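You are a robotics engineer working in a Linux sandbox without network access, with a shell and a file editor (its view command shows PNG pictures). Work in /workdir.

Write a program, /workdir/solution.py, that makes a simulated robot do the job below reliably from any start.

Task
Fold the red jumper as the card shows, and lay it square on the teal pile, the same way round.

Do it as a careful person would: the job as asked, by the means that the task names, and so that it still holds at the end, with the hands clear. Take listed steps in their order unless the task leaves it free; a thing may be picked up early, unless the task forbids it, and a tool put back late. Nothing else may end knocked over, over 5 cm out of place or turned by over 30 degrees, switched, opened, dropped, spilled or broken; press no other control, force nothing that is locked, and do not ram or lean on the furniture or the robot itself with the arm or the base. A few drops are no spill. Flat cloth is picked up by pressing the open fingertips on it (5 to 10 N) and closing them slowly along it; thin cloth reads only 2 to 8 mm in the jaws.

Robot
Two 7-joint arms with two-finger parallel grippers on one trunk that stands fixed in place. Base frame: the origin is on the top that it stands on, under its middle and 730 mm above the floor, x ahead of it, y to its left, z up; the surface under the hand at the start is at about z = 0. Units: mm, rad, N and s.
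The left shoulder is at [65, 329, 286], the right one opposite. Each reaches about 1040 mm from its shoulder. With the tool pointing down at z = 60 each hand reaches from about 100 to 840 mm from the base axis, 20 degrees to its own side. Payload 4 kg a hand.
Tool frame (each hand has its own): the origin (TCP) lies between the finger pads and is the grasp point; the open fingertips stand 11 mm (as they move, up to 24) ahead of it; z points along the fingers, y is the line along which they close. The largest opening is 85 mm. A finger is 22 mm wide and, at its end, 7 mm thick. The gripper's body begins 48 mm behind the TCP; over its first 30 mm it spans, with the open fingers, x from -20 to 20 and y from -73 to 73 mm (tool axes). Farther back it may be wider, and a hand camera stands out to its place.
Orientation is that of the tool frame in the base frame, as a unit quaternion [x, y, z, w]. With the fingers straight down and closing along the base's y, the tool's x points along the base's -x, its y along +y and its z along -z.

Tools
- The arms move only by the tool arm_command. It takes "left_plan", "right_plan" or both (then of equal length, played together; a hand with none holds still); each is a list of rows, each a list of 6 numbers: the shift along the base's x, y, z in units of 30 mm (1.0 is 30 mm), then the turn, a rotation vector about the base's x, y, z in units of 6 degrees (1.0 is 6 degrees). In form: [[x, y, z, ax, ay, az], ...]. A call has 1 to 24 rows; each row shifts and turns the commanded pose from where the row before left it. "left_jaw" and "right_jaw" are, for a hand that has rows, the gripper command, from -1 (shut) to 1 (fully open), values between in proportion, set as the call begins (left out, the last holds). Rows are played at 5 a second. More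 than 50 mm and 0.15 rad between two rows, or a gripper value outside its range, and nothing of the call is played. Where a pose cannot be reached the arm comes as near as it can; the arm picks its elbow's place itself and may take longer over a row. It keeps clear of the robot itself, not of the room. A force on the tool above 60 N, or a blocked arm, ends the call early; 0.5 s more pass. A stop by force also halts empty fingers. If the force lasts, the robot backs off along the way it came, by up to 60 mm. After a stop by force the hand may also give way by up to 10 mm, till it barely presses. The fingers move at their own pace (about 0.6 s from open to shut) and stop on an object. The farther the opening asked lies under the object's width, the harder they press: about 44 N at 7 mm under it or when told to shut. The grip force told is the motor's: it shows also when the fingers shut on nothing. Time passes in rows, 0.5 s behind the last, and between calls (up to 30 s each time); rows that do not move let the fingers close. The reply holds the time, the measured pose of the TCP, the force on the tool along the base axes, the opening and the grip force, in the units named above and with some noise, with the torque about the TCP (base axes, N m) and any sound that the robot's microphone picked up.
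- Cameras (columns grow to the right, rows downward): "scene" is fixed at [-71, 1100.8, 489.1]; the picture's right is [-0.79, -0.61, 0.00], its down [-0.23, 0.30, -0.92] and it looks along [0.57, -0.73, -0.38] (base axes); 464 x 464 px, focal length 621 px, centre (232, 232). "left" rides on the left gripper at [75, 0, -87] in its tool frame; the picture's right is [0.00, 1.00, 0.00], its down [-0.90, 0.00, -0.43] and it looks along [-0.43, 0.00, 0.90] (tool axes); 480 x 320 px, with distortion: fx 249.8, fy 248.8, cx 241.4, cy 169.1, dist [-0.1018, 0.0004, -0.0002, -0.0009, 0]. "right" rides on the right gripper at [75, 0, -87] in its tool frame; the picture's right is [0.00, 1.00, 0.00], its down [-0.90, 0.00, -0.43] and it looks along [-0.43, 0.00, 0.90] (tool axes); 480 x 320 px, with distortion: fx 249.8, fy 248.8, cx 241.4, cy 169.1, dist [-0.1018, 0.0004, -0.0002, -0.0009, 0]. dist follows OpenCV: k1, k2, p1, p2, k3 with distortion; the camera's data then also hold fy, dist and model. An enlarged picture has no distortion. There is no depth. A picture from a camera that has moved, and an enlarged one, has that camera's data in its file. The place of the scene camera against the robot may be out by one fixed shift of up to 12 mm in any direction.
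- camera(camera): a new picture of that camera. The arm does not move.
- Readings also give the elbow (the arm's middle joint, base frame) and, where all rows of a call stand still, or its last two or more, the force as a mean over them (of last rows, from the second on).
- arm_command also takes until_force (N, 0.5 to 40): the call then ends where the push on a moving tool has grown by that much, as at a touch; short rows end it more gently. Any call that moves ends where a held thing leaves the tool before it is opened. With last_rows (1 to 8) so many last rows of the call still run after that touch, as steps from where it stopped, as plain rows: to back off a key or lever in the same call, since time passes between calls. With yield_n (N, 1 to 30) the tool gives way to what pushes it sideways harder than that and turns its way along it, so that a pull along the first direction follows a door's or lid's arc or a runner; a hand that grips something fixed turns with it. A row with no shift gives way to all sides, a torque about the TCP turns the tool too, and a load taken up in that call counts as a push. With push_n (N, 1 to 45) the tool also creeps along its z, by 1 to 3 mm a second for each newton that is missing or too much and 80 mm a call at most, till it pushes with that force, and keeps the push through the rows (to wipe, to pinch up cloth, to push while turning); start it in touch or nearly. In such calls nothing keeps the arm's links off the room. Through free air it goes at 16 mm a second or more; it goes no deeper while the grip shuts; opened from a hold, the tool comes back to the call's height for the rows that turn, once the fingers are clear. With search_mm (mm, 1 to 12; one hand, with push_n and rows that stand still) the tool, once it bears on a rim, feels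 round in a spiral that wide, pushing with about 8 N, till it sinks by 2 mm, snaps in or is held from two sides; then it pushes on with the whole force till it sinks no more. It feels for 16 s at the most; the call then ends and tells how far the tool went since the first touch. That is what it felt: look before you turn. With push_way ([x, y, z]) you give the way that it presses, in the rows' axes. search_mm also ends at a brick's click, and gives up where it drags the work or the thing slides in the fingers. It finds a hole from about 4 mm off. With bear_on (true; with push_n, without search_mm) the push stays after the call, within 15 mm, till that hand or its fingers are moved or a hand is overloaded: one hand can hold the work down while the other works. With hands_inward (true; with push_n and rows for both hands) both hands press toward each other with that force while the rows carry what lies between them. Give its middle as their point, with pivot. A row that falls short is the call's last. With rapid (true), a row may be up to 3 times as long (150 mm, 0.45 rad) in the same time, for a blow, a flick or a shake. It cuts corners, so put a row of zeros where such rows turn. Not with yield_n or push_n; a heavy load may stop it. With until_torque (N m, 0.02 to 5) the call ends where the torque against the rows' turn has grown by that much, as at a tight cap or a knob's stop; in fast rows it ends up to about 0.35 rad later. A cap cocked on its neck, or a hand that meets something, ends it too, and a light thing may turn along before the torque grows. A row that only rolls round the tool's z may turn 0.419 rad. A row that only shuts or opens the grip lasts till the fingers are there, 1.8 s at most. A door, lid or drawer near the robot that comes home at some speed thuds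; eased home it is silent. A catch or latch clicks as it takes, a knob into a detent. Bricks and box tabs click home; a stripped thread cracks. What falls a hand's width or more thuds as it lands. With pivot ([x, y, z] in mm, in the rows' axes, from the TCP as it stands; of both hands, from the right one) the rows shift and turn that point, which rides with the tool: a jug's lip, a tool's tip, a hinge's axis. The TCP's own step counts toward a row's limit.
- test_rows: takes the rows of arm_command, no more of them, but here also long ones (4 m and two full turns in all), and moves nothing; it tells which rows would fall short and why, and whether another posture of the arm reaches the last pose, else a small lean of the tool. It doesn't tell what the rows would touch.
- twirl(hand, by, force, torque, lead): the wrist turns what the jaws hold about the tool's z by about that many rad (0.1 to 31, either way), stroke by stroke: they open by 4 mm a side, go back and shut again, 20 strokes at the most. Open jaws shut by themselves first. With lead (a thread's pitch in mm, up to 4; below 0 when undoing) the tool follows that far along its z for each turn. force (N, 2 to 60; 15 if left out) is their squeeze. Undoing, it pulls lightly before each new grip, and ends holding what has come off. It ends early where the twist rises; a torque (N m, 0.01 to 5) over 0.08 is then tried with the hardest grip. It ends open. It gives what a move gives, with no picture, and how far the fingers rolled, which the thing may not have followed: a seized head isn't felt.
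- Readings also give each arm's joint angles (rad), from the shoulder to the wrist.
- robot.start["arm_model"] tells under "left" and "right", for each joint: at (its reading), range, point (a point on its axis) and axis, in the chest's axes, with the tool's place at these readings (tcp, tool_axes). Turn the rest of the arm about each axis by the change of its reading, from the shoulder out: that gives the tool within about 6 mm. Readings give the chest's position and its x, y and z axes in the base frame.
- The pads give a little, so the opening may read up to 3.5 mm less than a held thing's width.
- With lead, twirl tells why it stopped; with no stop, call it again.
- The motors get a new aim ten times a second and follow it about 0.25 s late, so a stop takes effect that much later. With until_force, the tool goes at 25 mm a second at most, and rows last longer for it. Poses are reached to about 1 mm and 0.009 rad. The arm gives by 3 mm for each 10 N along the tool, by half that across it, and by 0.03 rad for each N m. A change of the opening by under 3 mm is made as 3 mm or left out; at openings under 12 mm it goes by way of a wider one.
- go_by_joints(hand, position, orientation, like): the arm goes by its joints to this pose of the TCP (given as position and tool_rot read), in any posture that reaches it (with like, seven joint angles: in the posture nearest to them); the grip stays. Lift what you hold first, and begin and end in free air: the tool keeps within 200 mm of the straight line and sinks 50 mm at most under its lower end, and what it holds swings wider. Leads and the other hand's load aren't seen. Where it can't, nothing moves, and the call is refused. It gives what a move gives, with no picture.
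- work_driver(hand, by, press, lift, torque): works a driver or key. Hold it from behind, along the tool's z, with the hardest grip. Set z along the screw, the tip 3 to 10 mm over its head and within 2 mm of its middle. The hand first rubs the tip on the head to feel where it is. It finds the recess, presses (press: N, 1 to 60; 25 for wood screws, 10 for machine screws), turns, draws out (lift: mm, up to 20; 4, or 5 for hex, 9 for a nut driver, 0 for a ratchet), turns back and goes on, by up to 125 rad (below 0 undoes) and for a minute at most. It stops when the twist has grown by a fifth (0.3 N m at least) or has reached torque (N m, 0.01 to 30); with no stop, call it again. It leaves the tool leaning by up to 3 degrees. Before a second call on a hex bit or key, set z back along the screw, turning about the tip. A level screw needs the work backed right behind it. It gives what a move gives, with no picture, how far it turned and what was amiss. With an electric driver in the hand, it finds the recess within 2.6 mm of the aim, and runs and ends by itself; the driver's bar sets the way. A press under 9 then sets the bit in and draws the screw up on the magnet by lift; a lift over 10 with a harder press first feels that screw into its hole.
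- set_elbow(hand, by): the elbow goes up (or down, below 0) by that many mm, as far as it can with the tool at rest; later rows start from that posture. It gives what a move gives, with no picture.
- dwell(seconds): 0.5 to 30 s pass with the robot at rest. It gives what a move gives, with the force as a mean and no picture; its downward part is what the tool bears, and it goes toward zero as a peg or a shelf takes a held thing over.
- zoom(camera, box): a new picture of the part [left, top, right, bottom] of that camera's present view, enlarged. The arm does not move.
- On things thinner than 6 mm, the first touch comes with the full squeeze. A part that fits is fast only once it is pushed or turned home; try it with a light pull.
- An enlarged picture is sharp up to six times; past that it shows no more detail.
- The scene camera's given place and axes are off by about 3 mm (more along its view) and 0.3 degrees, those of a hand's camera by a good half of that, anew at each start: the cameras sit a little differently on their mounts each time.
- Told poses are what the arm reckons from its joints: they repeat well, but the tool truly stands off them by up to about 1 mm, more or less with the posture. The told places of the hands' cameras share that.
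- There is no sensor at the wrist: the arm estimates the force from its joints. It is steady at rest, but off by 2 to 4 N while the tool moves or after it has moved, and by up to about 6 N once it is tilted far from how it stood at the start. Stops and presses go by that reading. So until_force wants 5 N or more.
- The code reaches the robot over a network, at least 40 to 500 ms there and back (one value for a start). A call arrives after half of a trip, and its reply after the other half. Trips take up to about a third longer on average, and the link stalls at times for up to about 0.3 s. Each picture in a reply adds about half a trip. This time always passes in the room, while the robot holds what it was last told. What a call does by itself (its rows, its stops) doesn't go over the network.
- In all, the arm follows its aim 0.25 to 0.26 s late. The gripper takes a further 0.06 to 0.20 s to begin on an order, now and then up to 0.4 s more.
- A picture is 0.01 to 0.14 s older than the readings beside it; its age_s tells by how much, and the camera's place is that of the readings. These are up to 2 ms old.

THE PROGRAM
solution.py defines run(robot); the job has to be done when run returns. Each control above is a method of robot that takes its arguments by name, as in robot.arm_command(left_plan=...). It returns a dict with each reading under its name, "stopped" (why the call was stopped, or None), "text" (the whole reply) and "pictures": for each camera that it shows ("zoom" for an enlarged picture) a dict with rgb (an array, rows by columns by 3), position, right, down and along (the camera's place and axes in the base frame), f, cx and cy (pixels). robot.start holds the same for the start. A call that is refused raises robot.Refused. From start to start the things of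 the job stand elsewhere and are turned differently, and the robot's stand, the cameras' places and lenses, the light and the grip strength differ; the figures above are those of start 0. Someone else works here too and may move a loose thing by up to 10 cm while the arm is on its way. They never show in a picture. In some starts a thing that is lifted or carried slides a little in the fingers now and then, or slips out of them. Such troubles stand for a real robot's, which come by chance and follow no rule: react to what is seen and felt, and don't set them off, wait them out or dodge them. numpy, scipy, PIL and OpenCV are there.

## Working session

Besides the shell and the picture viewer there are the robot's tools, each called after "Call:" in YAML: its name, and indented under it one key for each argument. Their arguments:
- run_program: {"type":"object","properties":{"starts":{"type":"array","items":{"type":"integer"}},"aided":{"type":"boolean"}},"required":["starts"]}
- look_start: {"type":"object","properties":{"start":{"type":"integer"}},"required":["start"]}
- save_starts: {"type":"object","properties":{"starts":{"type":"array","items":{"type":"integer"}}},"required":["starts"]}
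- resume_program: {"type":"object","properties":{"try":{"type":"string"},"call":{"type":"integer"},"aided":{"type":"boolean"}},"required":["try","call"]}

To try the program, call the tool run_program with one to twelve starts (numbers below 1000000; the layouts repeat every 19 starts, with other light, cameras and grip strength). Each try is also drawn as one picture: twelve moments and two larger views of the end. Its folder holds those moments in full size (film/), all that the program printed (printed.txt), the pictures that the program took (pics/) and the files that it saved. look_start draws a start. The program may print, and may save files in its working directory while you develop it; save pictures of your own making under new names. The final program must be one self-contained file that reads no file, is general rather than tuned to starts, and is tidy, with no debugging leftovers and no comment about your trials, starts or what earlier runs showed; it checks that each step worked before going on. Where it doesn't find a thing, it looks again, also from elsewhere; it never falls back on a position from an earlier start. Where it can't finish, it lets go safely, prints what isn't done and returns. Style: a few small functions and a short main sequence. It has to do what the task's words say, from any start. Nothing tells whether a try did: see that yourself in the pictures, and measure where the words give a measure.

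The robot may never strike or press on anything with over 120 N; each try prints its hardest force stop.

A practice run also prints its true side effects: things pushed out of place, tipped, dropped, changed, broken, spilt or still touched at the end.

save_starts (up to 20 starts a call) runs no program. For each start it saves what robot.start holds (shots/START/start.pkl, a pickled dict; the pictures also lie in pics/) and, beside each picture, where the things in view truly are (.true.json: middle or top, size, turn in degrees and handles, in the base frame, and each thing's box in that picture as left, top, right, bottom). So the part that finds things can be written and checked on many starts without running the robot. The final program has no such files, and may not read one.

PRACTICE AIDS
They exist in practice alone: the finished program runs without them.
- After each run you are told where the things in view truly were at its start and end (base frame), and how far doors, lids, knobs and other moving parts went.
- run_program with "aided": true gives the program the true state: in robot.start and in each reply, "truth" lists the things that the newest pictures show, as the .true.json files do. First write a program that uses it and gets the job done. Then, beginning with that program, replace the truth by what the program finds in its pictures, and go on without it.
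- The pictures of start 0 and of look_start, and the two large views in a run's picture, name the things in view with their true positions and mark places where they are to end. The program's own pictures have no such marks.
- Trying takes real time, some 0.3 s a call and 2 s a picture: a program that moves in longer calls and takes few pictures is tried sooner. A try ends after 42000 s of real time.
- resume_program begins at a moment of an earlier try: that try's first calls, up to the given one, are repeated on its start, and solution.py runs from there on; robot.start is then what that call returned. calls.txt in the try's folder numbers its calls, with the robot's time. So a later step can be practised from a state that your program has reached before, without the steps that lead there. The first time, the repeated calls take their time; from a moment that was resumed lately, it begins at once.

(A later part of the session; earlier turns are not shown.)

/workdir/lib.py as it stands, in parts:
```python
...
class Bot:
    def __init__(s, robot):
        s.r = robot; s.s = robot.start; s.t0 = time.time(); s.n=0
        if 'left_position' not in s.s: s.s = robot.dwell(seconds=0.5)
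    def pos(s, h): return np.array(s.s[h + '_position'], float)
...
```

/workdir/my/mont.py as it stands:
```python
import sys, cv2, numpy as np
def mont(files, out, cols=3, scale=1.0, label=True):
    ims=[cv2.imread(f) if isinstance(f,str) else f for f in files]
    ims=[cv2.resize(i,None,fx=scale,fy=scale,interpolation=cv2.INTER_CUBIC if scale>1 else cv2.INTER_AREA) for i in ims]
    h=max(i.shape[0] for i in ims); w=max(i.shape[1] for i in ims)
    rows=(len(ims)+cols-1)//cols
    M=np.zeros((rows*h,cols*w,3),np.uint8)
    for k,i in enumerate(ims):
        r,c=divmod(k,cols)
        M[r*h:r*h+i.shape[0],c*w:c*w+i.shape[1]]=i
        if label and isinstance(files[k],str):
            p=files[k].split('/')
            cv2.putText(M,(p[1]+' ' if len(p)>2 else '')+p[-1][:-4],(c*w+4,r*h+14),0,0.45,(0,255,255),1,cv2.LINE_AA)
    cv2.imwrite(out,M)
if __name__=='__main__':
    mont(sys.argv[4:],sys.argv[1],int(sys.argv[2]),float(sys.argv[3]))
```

Call:
run_program:
  starts: [16,35,54,73,92,111]
  aided: true

```text
start 16: the program ran to its end; ended at 55 s after 23 calls; force stops 0; side effects: none; picture: runs/007_start16/film.png
truly, at the start (base frame, mm): red jumper middle [496.0, 22.0, 24.0], its own corners (two of the hem, then the upper outer ends) [[505.0, 120.0, 5.0], [588.0, -60.0, 3.0], [522.0, -19.0, 9.0], [442.0, 15.0, 3.0]], the middle of its top edge [560.0, 49.0, 1.0], 20% lying open; folding card middle [604.0, 428.0, 133.0], turned -89.0 degrees; folded teal jumper middle [323.0, 444.0, 38.0], turned -90.0 degrees; folded teal jumper middle [329.0, 452.0, 13.0], turned -92.0 degrees
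truly, at the end (base frame, mm): red jumper middle [463.0, -17.0, 17.0], its own corners (two of the hem, then the upper outer ends) [[496.0, 197.0, 2.0], [491.0, -224.0, 8.0], [447.0, -157.0, 2.0], [492.0, 108.0, 1.0]], the middle of its top edge [497.0, -48.0, 1.0], 33% lying open; folding card middle [604.0, 428.0, 133.0], turned -89.0 degrees; folded teal jumper middle [323.0, 444.0, 38.0], turned -90.0 degrees; folded teal jumper middle [329.0, 452.0, 13.0], turned -92.0 degrees
, 49, 1] top_z=88 0.2
[above] t=27.7 real=20 l:[504, 105, 130, 84, 0, 0] F[-1.5, 0.2, -1.0] w40.0 r:[576, -49, 130, -42, 0, 0] F[-0.3, 0.7, -0.6] w40.4
[down] t=30.1 real=46 l:[505, 105, 26, 85, 0, 0] F[0.3, 0.5, 5.2] w40.4 r:[577, -50, 25, -42, 0, 0] F[2.1, 0.4, 3.4] w40.4
[shut] t=36.0 real=240 l:[504, 105, 28, 84, 0, 0] F[-1.1, 0.4, 8.6] w4.8 r:[577, -50, 27, -42, 0, 0] F[0.1, -0.8, 7.4] w7.6
   stopped: stopped in row 10 (right hand): the arm was blocked; the commanded pose is now the measured one
[up] t=38.8 real=324 l:[447, 168, 272, 87, 0, 0] F[0.5, 1.1, 2.9] w4.4 r:[482, -189, 261, -63, -1, 0] F[-0.2, -1.0, -0.4] w6.8
    truth centre=[461, -20, 103] own_corners=[[451, 184, 248], [492, -202, 242], [480, -156, 108], [485, 111, 21]] neck=[498, -45, 2] top_z=269 0.22
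   stopped: stopped in row 2 (right hand): the arm was blocked (forearm on something outside); the commanded pose is now the measured one
[wide] t=40.8 real=373 l:[444, 172, 273, 87, 0, 0] F[0.5, 1.2, 0.7] w4.4 r:[476, -196, 263, -64, -2, -1] F[0.2, 0.4, -0.2] w6.8
    truth centre=[459, -21, 106] own_corners=[[448, 189, 252], [485, -210, 243], [479, -158, 111], [484, 110, 27]] neck=[497, -47, 2] top_z=271 0.22
   stopped: stopped in row 2 (right hand): the arm was blocked; the commanded pose is now the measured one
[laid] t=42.7 real=406 l:[446, 172, 273, 87, 0, 0] F[-2.7, -3.4, -2.2] w4.4 r:[476, -197, 262, -64, -2, -1] F[-1.3, 0.1, -1.4] w6.8
    truth centre=[460, -21, 106] own_corners=[[451, 191, 253], [484, -210, 243], [476, -160, 110], [487, 109, 29]] neck=[497, -48, 2] top_z=271 0.23
[open] t=44.9 real=440 l:[447, 174, 274, 87, 0, 0] F[-0.4, -0.2, -0.3] w40.4 r:[475, -197, 262, -64, -2, -1] F[-1.7, 0.0, -0.2] w40.0
   stopped: stopped in row 2 (right hand): the arm was blocked (forearm on something outside); the commanded pose is now the measured one
   stopped: stopped in row 3 (right hand): the arm was blocked; the commanded pose is now the measured one
[look] t=47.5 real=447 l:[434, 173, 290, 82, 1, 0] F[-0.2, 0.1, 0.4] w85.2 r:[453, -201, 271, -61, -3, -1] F[0.9, -2.2, 0.7] w85.2
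    truth centre=[463, -17, 17] own_corners=[[496, 197, 2], [491, -224, 8], [447, -157, 2], [492, 108, 1]] neck=[497, -48, 1] top_z=55 0.33
[dwell] t=47.5 real=451 l:[434, 173, 290, 82, 1, 0] F[-0.2, 0.1, 0.4] w85.2 r:[453, -201, 271, -61, -3, -1] F[0.9, -2.2, 0.7] w85.2
[dwell] t=47.5 real=453 l:[434, 173, 290, 82, 1, 0] F[-0.2, 0.1, 0.4] w85.2 r:[453, -201, 271, -61, -3, -1] F[0.9, -2.2, 0.7] w85.2

start 35: the program ran to its end; ended at 38 s after 19 calls; force stops 0; side effects: none; picture: runs/007_start35/film.png
truly, at the start (base frame, mm): red jumper middle [496.0, 22.0, 24.0], its own corners (two of the hem, then the upper outer ends) [[505.0, 120.0, 5.0], [588.0, -60.0, 3.0], [522.0, -19.0, 9.0], [442.0, 15.0, 3.0]], the middle of its top edge [560.0, 49.0, 1.0], 20% lying open
truly, at the end (base frame, mm): red jumper middle [481.0, -13.0, 15.0], its own corners (two of the hem, then the upper outer ends) [[499.0, 232.0, 2.0], [481.0, -247.0, 7.0], [483.0, -133.0, 4.0], [519.0, 125.0, 1.0]], the middle of its top edge [535.0, -25.0, 1.0], 37% lying open; folding card middle [604.0, 428.0, 133.0], turned -89.0 degrees; folded teal jumper middle [323.0, 444.0, 38.0], turned -90.0 degrees; folded teal jumper middle [329.0, 452.0, 13.0], turned -92.0 degrees
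=[560, 49, 1] top_z=88 0.2
[above] t=20.4 real=14 l:[503, 105, 130, 85, 0, 0] F[-2.4, 0.2, -1.0] w39.6 r:[576, -50, 129, -42, 0, 0] F[1.2, 0.1, -0.2] w40.3
[down] t=21.7 real=26 l:[505, 104, 27, 85, 0, 0] F[-1.3, 1.0, 8.4] w40.0 r:[577, -50, 25, -41, 0, 0] F[1.3, -1.4, 2.8] w40.3
[shut] t=23.9 real=88 l:[505, 104, 28, 85, 0, 0] F[-3.3, 1.0, 10.7] w4.3 r:[577, -50, 26, -41, 0, 0] F[2.2, -1.9, 4.9] w6.5
   stopped: stopped in row 10 (right hand): the arm was blocked; the commanded pose is now the measured one
[up] t=26.4 real=163 l:[448, 167, 268, 87, 0, 0] F[-2.7, 0.4, 0.2] w4.3 r:[483, -188, 260, -63, -1, 0] F[1.7, -0.4, 0.4] w6.5
    truth centre=[477, -11, 90] own_corners=[[452, 186, 244], [490, -197, 241], [477, -107, 33], [503, 121, 21]] neck=[536, -21, 1] top_z=255 0.25
   stopped: stopped in row 2 (right hand): the arm was blocked; the commanded pose is now the measured one
[wide] t=27.5 real=193 l:[446, 172, 272, 87, 0, 0] F[-1.0, -0.1, 2.0] w4.3 r:[477, -194, 261, -63, -2, 0] F[2.2, -0.3, -0.1] w6.5
    truth centre=[476, -12, 92] own_corners=[[449, 190, 249], [484, -204, 243], [475, -109, 36], [505, 123, 28]] neck=[535, -19, 2] top_z=258 0.25
   stopped: stopped in row 3 (left hand): the arm was blocked (forearm on something outside); the commanded pose is now the measured one
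[laid] t=28.7 real=225 l:[462, 191, 275, 87, 0, 0] F[0.5, -0.4, -0.6] w4.3 r:[485, -226, 258, -67, -2, -1] F[1.4, -1.0, -0.6] w6.5
    truth centre=[481, -20, 94] own_corners=[[466, 210, 252], [491, -237, 240], [479, -137, 34], [513, 121, 33]] neck=[533, -25, 2] top_z=261 0.27
[open] t=30.1 real=253 l:[462, 191, 275, 87, 0, 0] F[0.5, -0.2, -0.4] w40.3 r:[484, -226, 258, -67, -3, -2] F[2.3, -0.9, 0.3] w40.3
   stopped: stopped in row 2 (right hand): the arm was blocked (forearm on something outside); the commanded pose is now the measured one
   stopped: stopped in row 2 (right hand): the arm was blocked; the commanded pose is now the measured one
[look] t=32.7 real=263 l:[438, 191, 274, 84, -1, 0] F[-2.6, 1.0, 0.5] w85.3 r:[470, -228, 261, -65, -3, -2] F[1.3, -1.3, 0.4] w85.3
    truth centre=[481, -13, 15] own_corners=[[499, 232, 2], [481, -247, 7], [483, -133, 4], [519, 125, 1]] neck=[535, -25, 1] top_z=51 0.37
[dwell] t=32.7 real=268 l:[438, 191, 274, 84, -1, 0] F[-2.6, 1.0, 0.5] w85.3 r:[470, -228, 261, -65, -3, -2] F[1.3, -1.3, 0.4] w85.3
[dwell] t=32.7 real=269 l:[438, 191, 274, 84, -1, 0] F[-2.6, 1.0, 0.5] w85.3 r:[470, -228, 261, -65, -3, -2] F[1.3, -1.3, 0.4] w85.3

start 54: the program ran to its end; ended at 45 s after 19 calls; force stops 1, the hardest at 122 N; side effects: none; picture: runs/007_start54/film.png
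truly, at the start (base frame, mm): red jumper middle [496.0, 22.0, 24.0], its own corners (two of the hem, then the upper outer ends) [[505.0, 120.0, 5.0], [588.0, -60.0, 3.0], [522.0, -19.0, 9.0], [442.0, 15.0, 3.0]], the middle of its top edge [560.0, 49.0, 1.0], 20% lying open; folding card middle [604.0, 428.0, 133.0], turned -89.0 degrees; folded teal jumper middle [323.0, 444.0, 38.0], turned -90.0 degrees; folded teal jumper middle [329.0, 452.0, 13.0], turned -92.0 degrees
truly, at the end (base frame, mm): red jumper middle [502.0, 98.0, 8.0], its own corners (two of the hem, then the upper outer ends) [[556.0, 338.0, 19.0], [542.0, -159.0, 9.0], [580.0, -12.0, 19.0], [394.0, 199.0, 1.0]], the middle of its top edge [456.0, 49.0, 2.0], 54% lying open
    truth centre=[496, 22, 24] own_corners=[[505, 120, 5], [588, -60, 3], [522, -19, 9], [442, 15, 3]] neck=[560, 49, 1] top_z=88 0.2
[above] t=20.5 real=14 l:[504, 105, 130, 84, 0, 0] F[-1.3, -2.8, -1.1] w40.0 r:[578, -50, 130, -42, 0, 0] F[-0.9, -0.8, -0.5] w40.5
[down] t=22.6 real=43 l:[504, 105, 26, 85, 0, 0] F[-1.3, -0.7, 7.7] w40.5 r:[577, -50, 25, -42, 1, 0] F[-0.1, 0.1, 6.6] w40.0
[shut] t=24.9 real=107 l:[504, 104, 28, 85, 0, 0] F[-0.6, -1.4, 10.3] w4.4 r:[577, -50, 26, -42, 1, 0] F[-1.0, -0.5, 7.8] w7.1
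   stopped: stopped in row 10 (right hand): the arm was blocked; the commanded pose is now the measured one
[up] t=27.2 real=176 l:[451, 164, 263, 87, 0, 0] F[1.2, -2.0, 0.6] w4.4 r:[489, -183, 260, -62, 0, 0] F[-0.7, -1.0, 0.2] w6.9
    truth centre=[472, -9, 87] own_corners=[[452, 182, 244], [498, -195, 240], [488, -131, 34], [499, 121, 13]] neck=[531, -16, 2] top_z=253 0.24
   stopped: stopped in row 2 (right hand): the arm was blocked; the commanded pose is now the measured one
[wide] t=28.2 real=200 l:[449, 167, 263, 87, 0, 0] F[-0.1, -2.5, 0.4] w4.4 r:[486, -186, 260, -62, -1, 0] F[0.4, 1.7, 0.8] w6.9
    truth centre=[471, -8, 88] own_corners=[[449, 185, 245], [494, -198, 241], [487, -132, 34], [500, 122, 15]] neck=[531, -16, 2] top_z=254 0.24
   stopped: stopped in row 17 (left hand): the force on the tool passed its limit at 122 N (the readings are from after the stop); the commanded pose is now the measured one
[laid] t=32.4 real=299 l:[545, 312, 51, 89, 0, -1] F[0.4, -9.9, -0.6] w4.4 r:[543, -434, 49, -90, -1, 1] F[-0.9, 6.5, -0.1] w6.9
    truth centre=[509, -69, 12] own_corners=[[545, 330, 31], [546, -449, 29], [480, -224, 10], [480, 85, 1]] neck=[446, -73, 2] top_z=43 0.55
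[open] t=34.1 real=330 l:[544, 313, 52, 90, 0, -1] F[-2.9, 0.2, 2.6] w40.5 r:[544, -435, 49, -90, 0, 1] F[-0.6, -0.2, 1.1] w39.6
[look] t=39.7 real=342 l:[250, 140, 430, 0, 15, 0] F[-0.3, -1.9, 0.1] w85.1 r:[250, -260, 431, 0, 15, 0] F[-2.2, -0.8, 0.5] w84.9
    truth centre=[502, 98, 8] own_corners=[[556, 338, 19], [542, -159, 9], [580, -12, 19], [394, 199, 1]] neck=[456, 49, 2] top_z=35 0.54
[dwell] t=39.7 real=345 l:[250, 140, 430, 0, 15, 0] F[-0.3, -1.9, 0.1] w85.1 r:[250, -260, 431, 0, 15, 0] F[-2.2, -0.8, 0.5] w84.9
[dwell] t=39.7 real=347 l:[250, 140, 430, 0, 15, 0] F[-0.3, -1.9, 0.1] w85.1 r:[250, -260, 431, 0, 15, 0] F[-2.2, -0.8, 0.5] w84.9

start 73: the program ran to its end; ended at 48 s after 19 calls; force stops 1, the hardest at 238 N; side effects: none; picture: runs/007_start73/film.png
truly, at the start (base frame, mm): red jumper middle [496.0, 22.0, 24.0], its own corners (two of the hem, then the upper outer ends) [[505.0, 120.0, 5.0], [588.0, -60.0, 3.0], [522.0, -19.0, 9.0], [442.0, 15.0, 3.0]], the middle of its top edge [560.0, 49.0, 1.0], 20% lying open; folding card middle [604.0, 428.0, 133.0], turned -89.0 degrees; folded teal jumper middle [323.0, 444.0, 38.0], turned -90.0 degrees; folded teal jumper middle [329.0, 452.0, 13.0], turned -92.0 degrees
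truly, at the end (base frame, mm): red jumper middle [501.0, 32.0, 8.0], its own corners (two of the hem, then the upper outer ends) [[555.0, 325.0, 14.0], [546.0, -233.0, 6.0], [542.0, -122.0, 10.0], [421.0, 152.0, 1.0]], the middle of its top edge [430.0, -9.0, 2.0], 57% lying open
    truth centre=[496, 22, 24] own_corners=[[505, 120, 5], [588, -60, 3], [522, -19, 9], [442, 15, 3]] neck=[560, 49, 1] top_z=88 0.2
[above] t=20.7 real=14 l:[504, 105, 130, 85, 0, 0] F[3.3, 1.4, -3.5] w40.3 r:[578, -50, 130, -42, 0, 0] F[-0.9, 0.8, 0.6] w39.5
[down] t=22.9 real=39 l:[504, 104, 26, 85, 0, 0] F[0.4, 0.4, 6.2] w40.9 r:[578, -50, 26, -42, 0, 0] F[-1.4, -0.7, 6.0] w40.0
[shut] t=25.1 real=101 l:[504, 104, 27, 85, 0, 0] F[-1.1, -0.8, 8.2] w4.8 r:[578, -50, 27, -42, 0, 0] F[-2.8, 0.8, 9.5] w6.4
   stopped: stopped in row 10 (right hand): the arm was blocked; the commanded pose is now the measured one
[up] t=27.8 real=174 l:[444, 170, 276, 87, 0, 0] F[1.6, 1.6, -1.0] w4.8 r:[477, -194, 263, -64, -1, 0] F[-0.6, -0.1, -0.7] w5.9
    truth centre=[473, -10, 92] own_corners=[[444, 188, 255], [483, -207, 242], [474, -114, 32], [490, 129, 27]] neck=[528, -15, 2] top_z=261 0.25
   stopped: stopped in row 2 (right hand): the arm was blocked; the commanded pose is now the measured one
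[wide] t=29.2 real=209 l:[442, 173, 278, 87, 0, 0] F[3.0, -1.1, -1.1] w4.8 r:[473, -199, 264, -64, -2, 0] F[-0.1, 0.7, 1.9] w5.9
    truth centre=[472, -10, 94] own_corners=[[441, 191, 259], [479, -212, 243], [472, -113, 35], [494, 128, 31]] neck=[528, -15, 2] top_z=264 0.25
   stopped: stopped in row 16 (left hand): the force on the tool passed its limit at 238 N (the readings are from after the stop); the commanded pose is now the measured one
[laid] t=33.6 real=311 l:[548, 297, 50, 90, 0, 0] F[-0.5, -3.6, -2.6] w4.8 r:[548, -418, 45, -90, 0, 1] F[-1.8, 2.9, -1.7] w5.9
    truth centre=[506, -67, 11] own_corners=[[547, 314, 30], [547, -432, 26], [469, -225, 1], [473, 83, 1]] neck=[433, -71, 2] top_z=48 0.56
[open] t=35.2 real=340 l:[545, 300, 49, 90, 0, 0] F[-3.3, 1.9, -0.5] w39.2 r:[549, -419, 45, -90, 0, 1] F[-1.7, -0.4, -0.2] w40.0
[look] t=41.1 real=355 l:[250, 140, 432, 0, 15, 0] F[2.5, 2.9, -3.0] w85.1 r:[251, -261, 429, 0, 15, 0] F[-1.2, 1.9, 0.7] w85.1
    truth centre=[501, 32, 8] own_corners=[[555, 325, 14], [546, -233, 6], [542, -122, 10], [421, 152, 1]] neck=[430, -9, 2] top_z=36 0.57
[dwell] t=41.1 real=358 l:[250, 140, 432, 0, 15, 0] F[2.5, 2.9, -3.0] w85.1 r:[251, -261, 429, 0, 15, 0] F[-1.2, 1.9, 0.7] w85.1
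[dwell] t=41.1 real=360 l:[250, 140, 432, 0, 15, 0] F[2.5, 2.9, -3.0] w85.1 r:[251, -261, 429, 0, 15, 0] F[-1.2, 1.9, 0.7] w85.1

start 92: the program ran to its end; ended at 48 s after 19 calls; force stops 0; side effects: none; picture: runs/007_start92/film.png
truly, at the start (base frame, mm): red jumper middle [496.0, 22.0, 24.0], its own corners (two of the hem, then the upper outer ends) [[505.0, 119.0, 5.0], [588.0, -60.0, 3.0], [522.0, -19.0, 9.0], [442.0, 15.0, 3.0]], the middle of its top edge [560.0, 49.0, 1.0], 20% lying open; folding card middle [605.0, 427.0, 133.0], turned -89.0 degrees; folded teal jumper middle [323.0, 444.0, 38.0], turned -90.0 degrees; folded teal jumper middle [330.0, 452.0, 13.0], turned -92.0 degrees
truly, at the end (base frame, mm): red jumper middle [483.0, 109.0, 11.0], its own corners (two of the hem, then the upper outer ends) [[500.0, 351.0, 6.0], [419.0, -68.0, 10.0], [481.0, -44.0, 11.0], [598.0, 210.0, 25.0]], the middle of its top edge [560.0, 67.0, 2.0], 36% lying open
    truth centre=[496, 22, 24] own_corners=[[505, 119, 5], [588, -60, 3], [522, -19, 9], [442, 15, 3]] neck=[560, 49, 1] top_z=88 0.2
[above] t=20.8 real=14 l:[504, 103, 130, 85, 0, 0] F[1.3, -1.0, -1.9] w40.5 r:[578, -50, 130, -42, 0, 0] F[-0.7, -0.3, -0.3] w39.7
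[down] t=22.6 real=33 l:[503, 105, 26, 85, 0, 0] F[-0.1, 1.4, 7.4] w38.9 r:[577, -49, 25, -42, 0, 0] F[1.0, -0.6, 3.7] w39.7
[shut] t=24.9 real=98 l:[504, 104, 28, 85, 0, 0] F[-1.2, 0.5, 9.7] w4.9 r:[576, -49, 26, -41, 0, 0] F[-1.0, 0.5, 7.5] w6.8
   stopped: stopped in row 10 (right hand): the arm was blocked; the commanded pose is now the measured one
[up] t=27.4 real=173 l:[450, 162, 264, 87, 1, 0] F[0.5, 0.2, 1.6] w4.3 r:[490, -184, 260, -62, -1, 0] F[0.7, 0.1, 0.2] w6.5
    truth centre=[469, -18, 103] own_corners=[[449, 181, 243], [499, -194, 241], [491, -146, 110], [504, 108, 17]] neck=[517, -45, 2] top_z=267 0.22
   stopped: stopped in row 3 (right hand): the arm was blocked (forearm on something outside); the commanded pose is now the measured one
[wide] t=28.8 real=211 l:[445, 172, 270, 87, 1, 0] F[0.3, -0.8, -0.1] w4.3 r:[481, -194, 262, -63, -2, 0] F[1.0, -0.2, -0.5] w6.5
    truth centre=[466, -20, 106] own_corners=[[445, 189, 251], [489, -204, 243], [480, -153, 111], [506, 107, 26]] neck=[511, -48, 2] top_z=269 0.23
[laid] t=34.0 real=336 l:[479, 316, 35, 90, 0, 0] F[1.2, -7.8, -0.9] w4.3 r:[479, -436, 36, -90, 0, 1] F[1.6, 8.8, -0.2] w6.5
    truth centre=[506, -66, 9] own_corners=[[477, 334, 18], [481, -449, 17], [560, -224, 2], [564, 89, 3]] neck=[569, -70, 2] top_z=30 0.45
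[open] t=36.4 real=376 l:[479, 317, 35, 90, 0, 0] F[0.9, 0.3, 1.1] w40.5 r:[479, -435, 36, -90, 0, 0] F[-0.1, -1.8, -1.6] w40.5
[look] t=41.7 real=392 l:[251, 140, 429, 0, 15, 0] F[2.2, 0.3, -1.1] w85.3 r:[250, -260, 430, 0, 15, 0] F[0.3, -0.3, -1.1] w85.3
    truth centre=[483, 109, 11] own_corners=[[500, 351, 6], [419, -68, 10], [481, -44, 11], [598, 210, 25]] neck=[560, 67, 2] top_z=50 0.36
[dwell] t=41.7 real=395 l:[251, 140, 429, 0, 15, 0] F[2.2, 0.3, -1.1] w85.3 r:[250, -260, 430, 0, 15, 0] F[0.3, -0.3, -1.1] w85.3
[dwell] t=41.7 real=397 l:[251, 140, 429, 0, 15, 0] F[2.2, 0.3, -1.1] w85.3 r:[250, -260, 430, 0, 15, 0] F[0.3, -0.3, -1.1] w85.3

start 111: the program ran to its end; ended at 44 s after 19 calls; force stops 0; side effects: none; picture: runs/007_start111/film.png
truly, at the start (base frame, mm): red jumper middle [496.0, 22.0, 24.0], its own corners (two of the hem, then the upper outer ends) [[505.0, 119.0, 5.0], [588.0, -60.0, 3.0], [522.0, -19.0, 9.0], [442.0, 15.0, 3.0]], the middle of its top edge [560.0, 49.0, 1.0], 20% lying open; folding card middle [605.0, 427.0, 133.0], turned -89.0 degrees; folded teal jumper middle [323.0, 444.0, 38.0], turned -90.0 degrees; folded teal jumper middle [330.0, 452.0, 13.0], turned -92.0 degrees
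truly, at the end (base frame, mm): red jumper middle [499.0, 17.0, 9.0], its own corners (two of the hem, then the upper outer ends) [[485.0, 327.0, 4.0], [493.0, -269.0, 7.0], [546.0, -138.0, 9.0], [594.0, 147.0, 8.0]], the middle of its top edge [535.0, 3.0, 1.0], 44% lying open
    truth centre=[496, 22, 24] own_corners=[[505, 119, 5], [588, -60, 3], [522, -19, 9], [442, 15, 3]] neck=[560, 49, 1] top_z=88 0.2
[above] t=20.5 real=13 l:[504, 104, 130, 85, 0, 0] F[-1.4, 2.0, 0.5] w39.6 r:[576, -51, 130, -42, 0, 0] F[-0.9, 0.2, -0.8] w39.6
[down] t=21.8 real=26 l:[504, 104, 27, 85, 0, 0] F[0.3, 1.9, 6.3] w40.0 r:[578, -49, 25, -42, 0, 0] F[0.0, 0.9, 2.2] w40.0
[shut] t=24.2 real=95 l:[504, 103, 28, 84, 0, 0] F[-1.4, 1.0, 12.3] w4.8 r:[578, -49, 27, -42, 0, 0] F[-1.0, 0.0, 5.7] w6.7
   stopped: stopped in row 10 (right hand): the arm was blocked; the commanded pose is now the measured one
[up] t=26.6 real=172 l:[445, 170, 275, 87, 0, 0] F[-0.8, 0.5, -0.4] w4.8 r:[477, -195, 264, -64, -1, 0] F[-1.0, 1.2, -1.3] w6.3
    truth centre=[461, -21, 109] own_corners=[[446, 190, 256], [488, -208, 244], [452, -146, 113], [496, 107, 29]] neck=[492, -48, 2] top_z=271 0.22
   stopped: stopped in row 2 (right hand): the arm was blocked; the commanded pose is now the measured one
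[wide] t=27.7 real=200 l:[441, 175, 279, 87, 0, 0] F[0.1, 1.6, -1.0] w4.8 r:[473, -202, 264, -65, -1, 0] F[0.2, 1.6, -1.4] w6.3
    truth centre=[458, -23, 111] own_corners=[[443, 195, 260], [483, -216, 245], [452, -150, 114], [485, 108, 33]] neck=[492, -49, 2] top_z=272 0.22
[laid] t=32.5 real=320 l:[479, 299, 36, 90, 0, 0] F[1.5, -3.9, -0.1] w4.8 r:[479, -419, 36, -90, 0, 0] F[0.2, 6.2, -1.0] w6.3
    truth centre=[507, -67, 9] own_corners=[[480, 318, 14], [482, -436, 17], [573, -223, 2], [573, 83, 4]] neck=[540, -73, 1] top_z=30 0.45
[open] t=34.5 real=353 l:[479, 299, 36, 90, 0, 0] F[-0.7, 0.3, 0.3] w39.6 r:[479, -419, 36, -90, 0, 0] F[-0.5, 0.7, -0.7] w40.3
[look] t=38.8 real=368 l:[250, 140, 430, 0, 15, 0] F[-2.6, 1.9, -0.5] w84.7 r:[251, -260, 430, 0, 15, 0] F[0.5, 0.1, -0.5] w84.7
    truth centre=[499, 17, 9] own_corners=[[485, 327, 4], [493, -269, 7], [546, -138, 9], [594, 147, 8]] neck=[535, 3, 1] top_z=31 0.44
[dwell] t=38.8 real=371 l:[250, 140, 430, 0, 15, 0] F[-2.6, 1.9, -0.5] w84.7 r:[251, -260, 430, 0, 15, 0] F[0.5, 0.1, -0.5] w84.7
[dwell] t=38.8 real=373 l:[250, 140, 430, 0, 15, 0] F[-2.6, 1.9, -0.5] w84.7 r:[251, -260, 430, 0, 15, 0] F[0.5, 0.1, -0.5] w84.7
```

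```bash
cd /workdir; f() { ls runs/007_start$1/pics/*.png | tail -$2 | head -$3; }; python3 my/mont.py my/m.png 4 1.0 $(f 54 4 4) $(f 73 4 4) $(f 92 4 4) $(f 111 4 4); python3 my/mont.py my/m2.png 2 2.0 $(ls runs/007_start16/pics/*.png | sed -n 4,5p)
```

```text
(no output)
```

View /workdir/my/m.png

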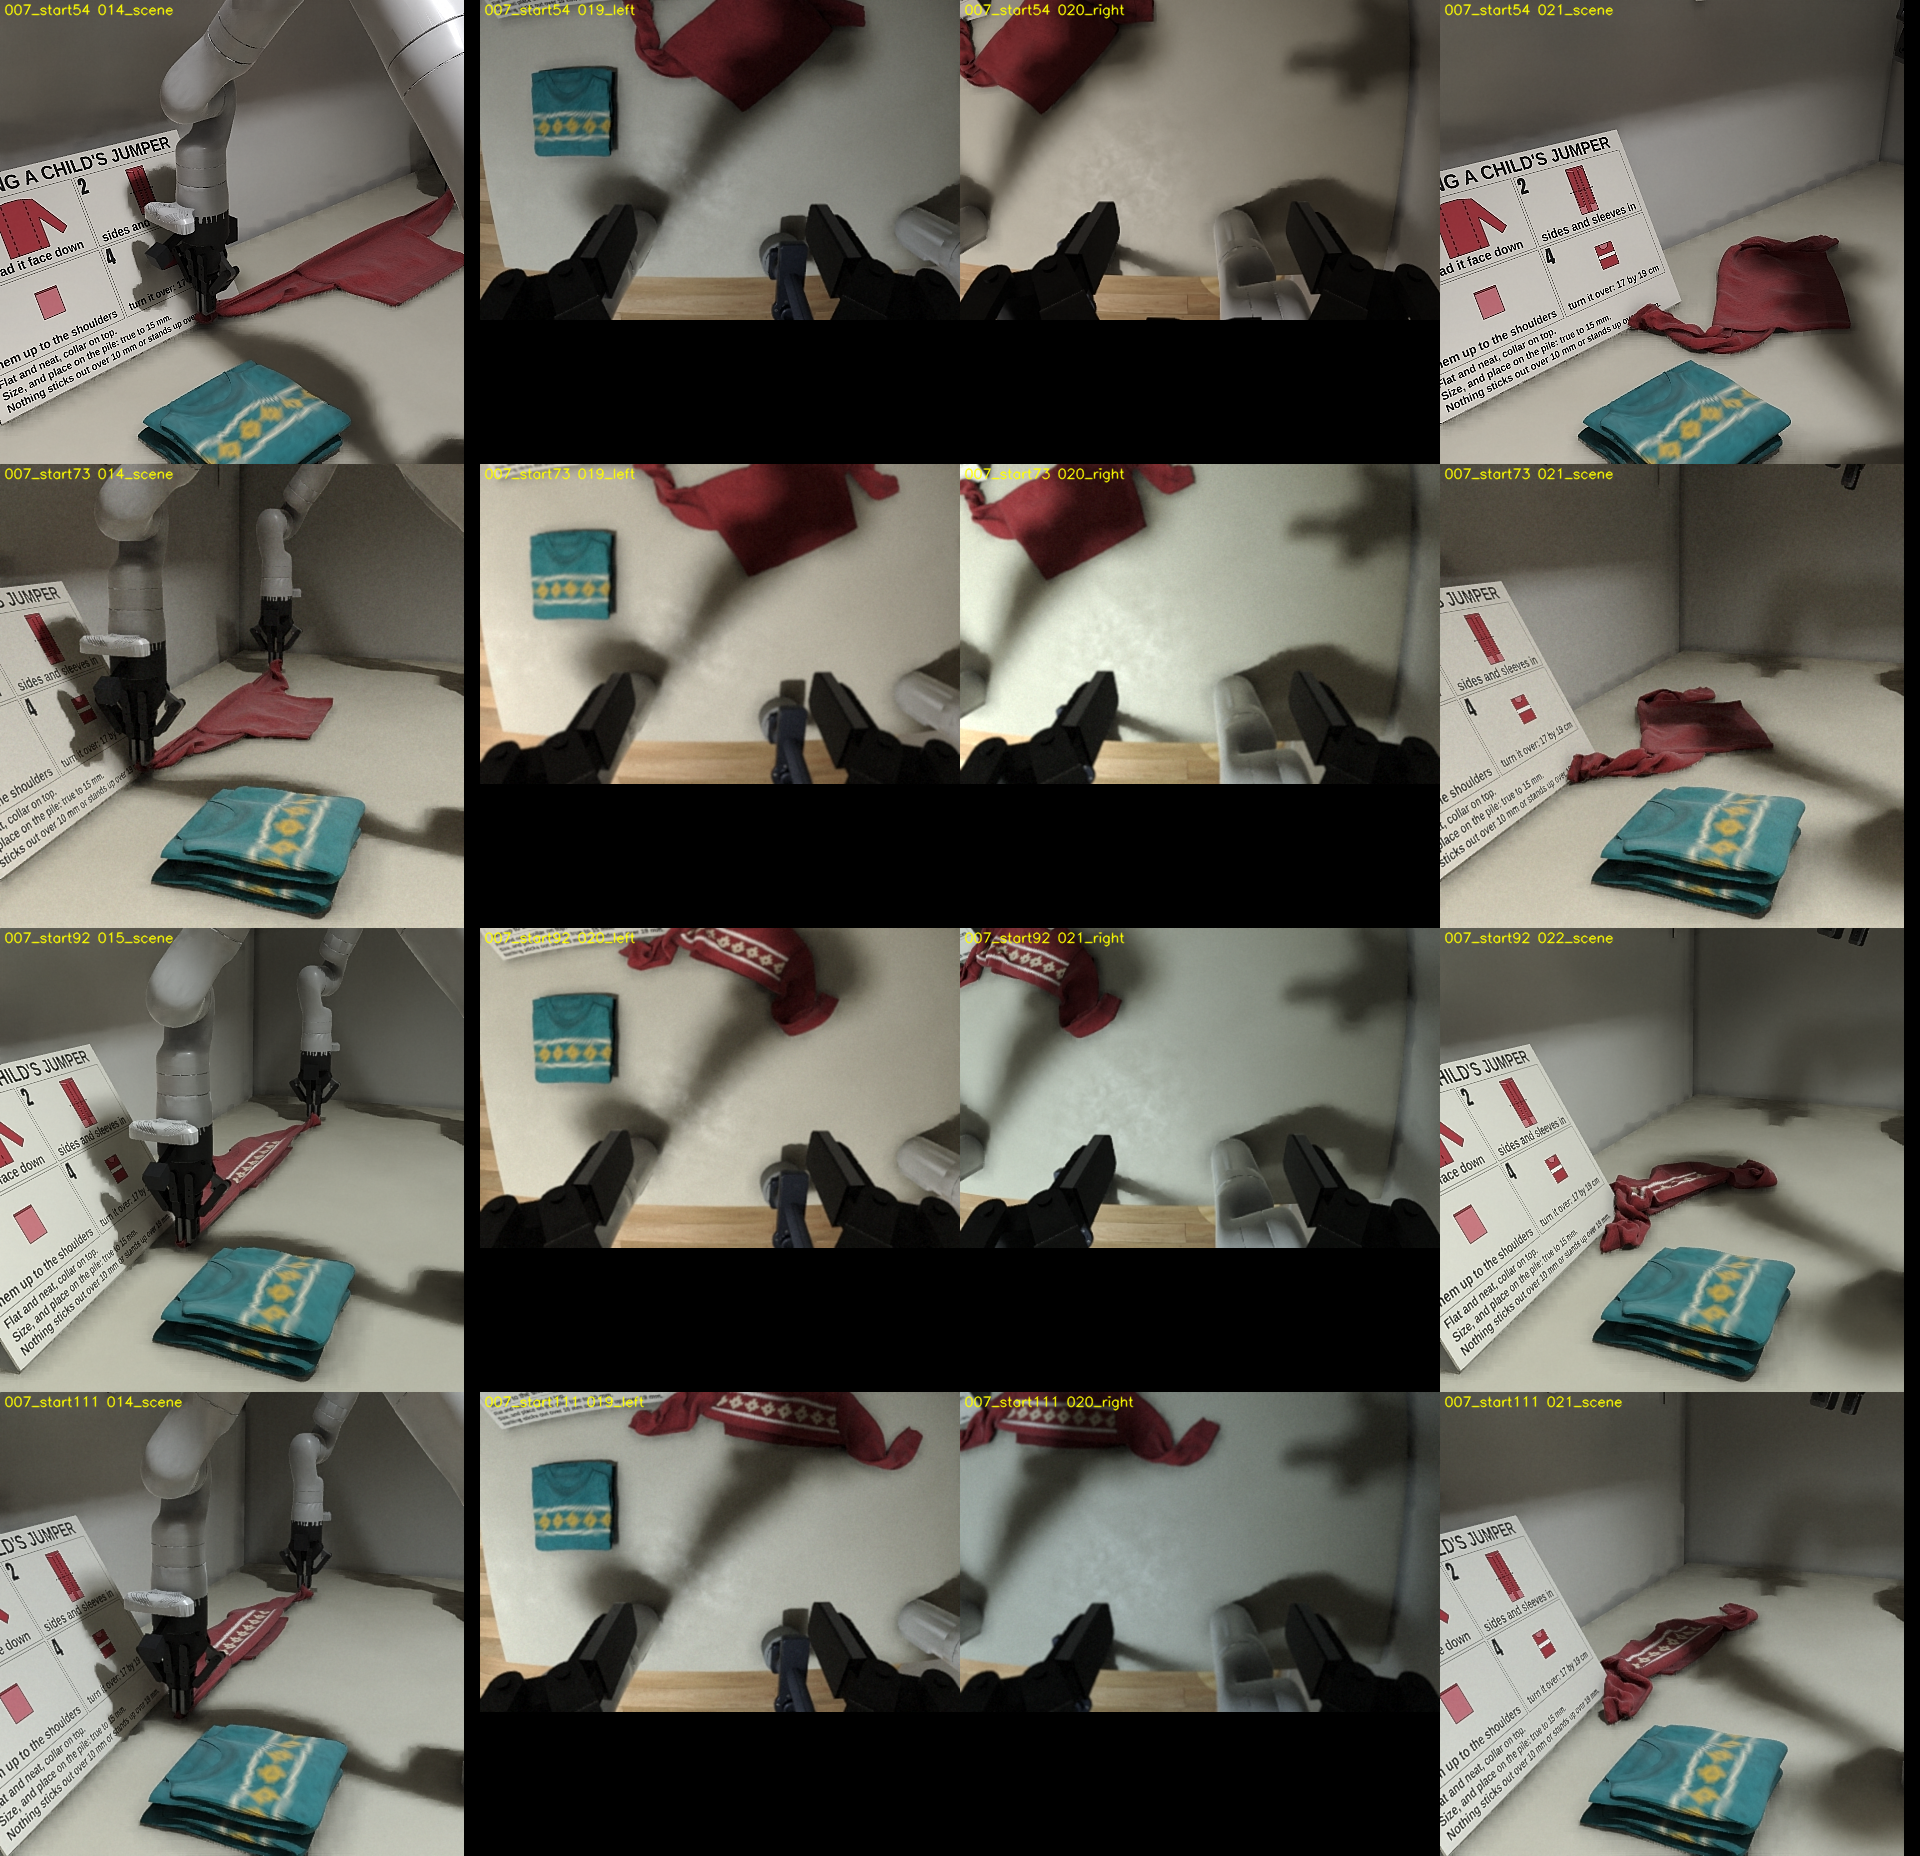

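View /workdir/my/m2.png

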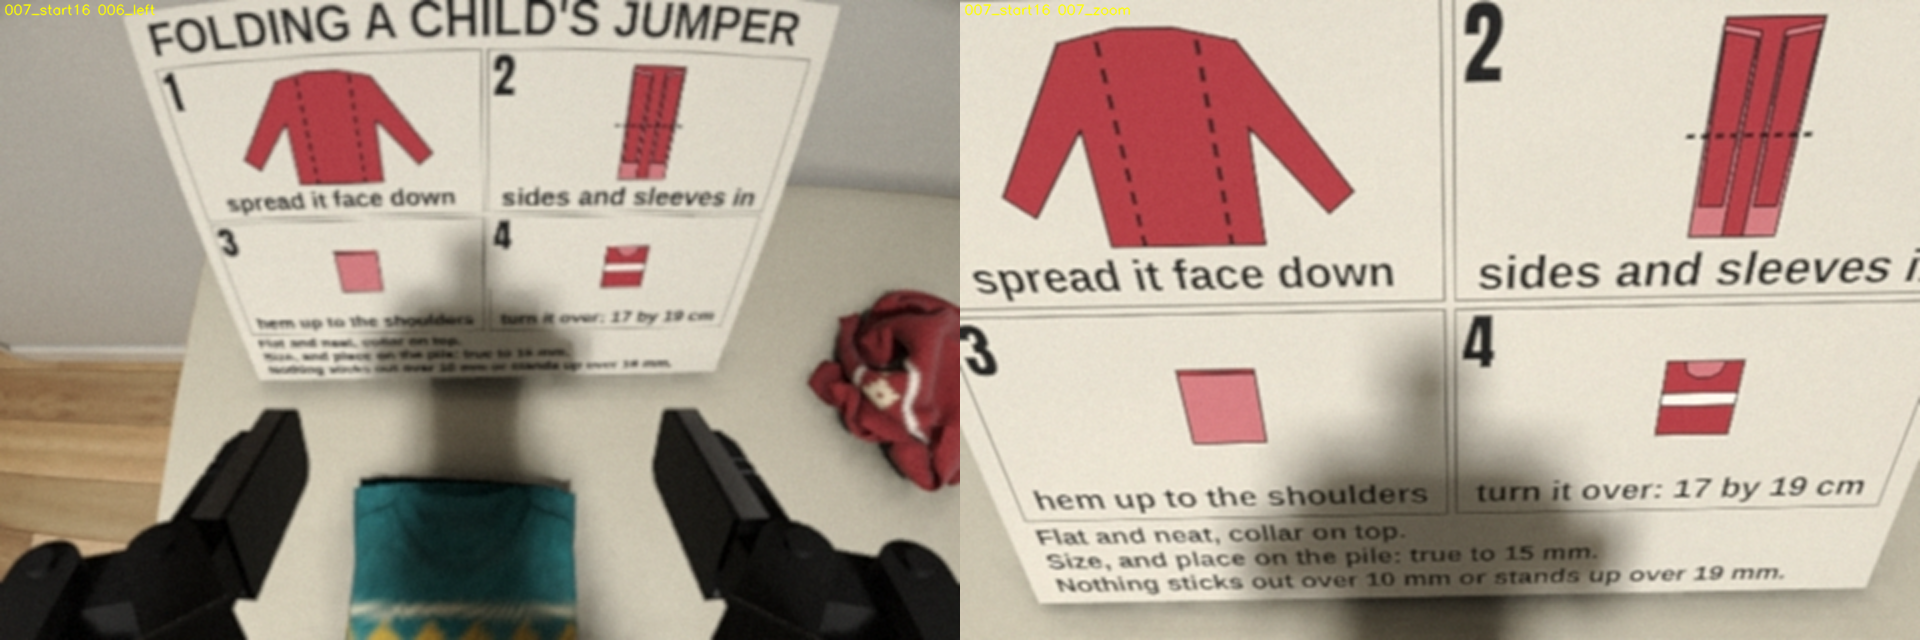

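```bash
cd /workdir; cat > vis.py <<'EOF'
import json, glob, os, numpy as np, cv2
def load(f):
    j=json.load(open(f[:-4]+'.json')); p={k:(np.array(v) if isinstance(v,list) else v) for k,v in j.items()}
    p['rgb']=cv2.imread(f)[...,::-1].copy(); return p
def project(p, X):
    d=np.asarray(X,float)-p['position']; z=np.maximum(d@p['along'],1e-3)
    x=d@p['right']/z; y=d@p['down']/z
    if 'dist' in p:
        k1,k2,p1,p2,k3=p['dist']; r=np.minimum(x*x+y*y,2.5); g=1+r*(k1+r*(k2+r*k3))
        x,y=x*g+2*p1*x*y+p2*(r+2*x*x), y*g+p1*(r+2*y*y)+2*p2*x*y
    return np.stack([p['cx']+p['f']*x,p['cy']+p.get('fy',p['f'])*y],-1)
def rays(p, uv):
    K=np.array([[p['f'],0,p['cx']],[0,p.get('fy',p['f']),p['cy']],[0,0,1]])
    n=cv2.undistortPoints(np.asarray(uv,float).reshape(-1,1,2),K,np.array(p.get('dist',np.zeros(5)),float)).reshape(-1,2)
    return n[:,:1]*p['right']+n[:,1:]*p['down']+p['along']
def ground(p,uv,z=0):
    d=rays(p,uv); return p['position']+d*((z-p['position'][2])/d[:,2:])
def ortho(p, x0=50,x1=750,y0=-550,y1=450, z=3, res=1.0, grid=True):
    xs=np.arange(x1,x0,-res); ys=np.arange(y1,y0,-res)
    X=np.stack(np.broadcast_arrays(xs[:,None],ys[None,:],float(z)),-1)
    uv=project(p,X).astype(np.float32)
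    im=cv2.remap(p['rgb'],uv[...,0],uv[...,1],cv2.INTER_CUBIC)[...,::-1].copy()
    if grid:
        for x in range(int(np.ceil(x0/100))*100,int(x1),100):
            for y in range(int(np.ceil(y0/100))*100,int(y1),100):
                c=(int((y1-y)/res),int((x1-x)/res)); cv2.drawMarker(im,c,(255,255,0),cv2.MARKER_CROSS,7,1)
            cv2.putText(im,str(x),(2,int((x1-x)/res)+4),0,0.4,(255,255,0),1)
        for y in range(int(np.ceil(y0/100))*100,int(y1),100): cv2.putText(im,str(y),(int((y1-y)/res)-12,im.shape[0]-4),0,0.4,(255,255,0),1)
    return im
EOF
python3 - <<'EOF'
import sys; sys.path.insert(0,'/workdir'); sys.path.insert(0,'/workdir/my')
from vis import *; from mont import mont
a=[ortho(load(f),200,700,-400,600) for f in ['/workdir/runs/007_start73/pics/019_left.png','/workdir/runs/007_start111/pics/019_left.png']]
# card plane
p=load('/workdir/runs/007_start16/pics/007_zoom.png'); q=load('/workdir/runs/007_start16/pics/006_left.png')
f=ground(q,[[130,190],[358,185]],0); print(f)
e=(f[0]-f[1]); e/=np.linalg.norm(e); n=np.array([e[1],-e[0],0])
for tilt in (55,58,60,62,65):
    up=n*np.cos(np.radians(tilt))+np.array([0,0,np.sin(np.radians(tilt))]); N=np.cross(e,up)
    d=rays(q,[[63,0],[420,3]]); X=q['position']+d*((f[0]-q['position'])@N/(d@N))[:,None]; print(tilt,X.round(),np.linalg.norm(X[0]-X[1]))
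tilt=62; up=n*np.cos(np.radians(tilt))+np.array([0,0,np.sin(np.radians(tilt))])
u,v=np.meshgrid(np.arange(0,420,.4),np.arange(300,100,-.4))
X=f[0]-u[...,None]*e+v[...,None]*up
uv=project(p,X).astype(np.float32); a.append(cv2.remap(p['rgb'],uv[...,0],uv[...,1],cv2.INTER_CUBIC)[...,::-1])
mont(a,'/workdir/my/m.png',2)
EOF
```

```text
[[505.7243201  637.22653881   0.        ]
 [516.30554074 208.25132458   0.        ]]
55 [[685. 654. 256.]
 [691. 196. 249.]] 457.39685088117477
58 [[671. 643. 265.]
 [678. 207. 258.]] 436.46144298847224
60 [[662. 636. 271.]
 [669. 214. 264.]] 422.48785569163005
62 [[653. 629. 277.]
 [659. 221. 270.]] 408.461006829304
65 [[639. 619. 285.]
 [646. 231. 279.]] 387.24454164266626
```

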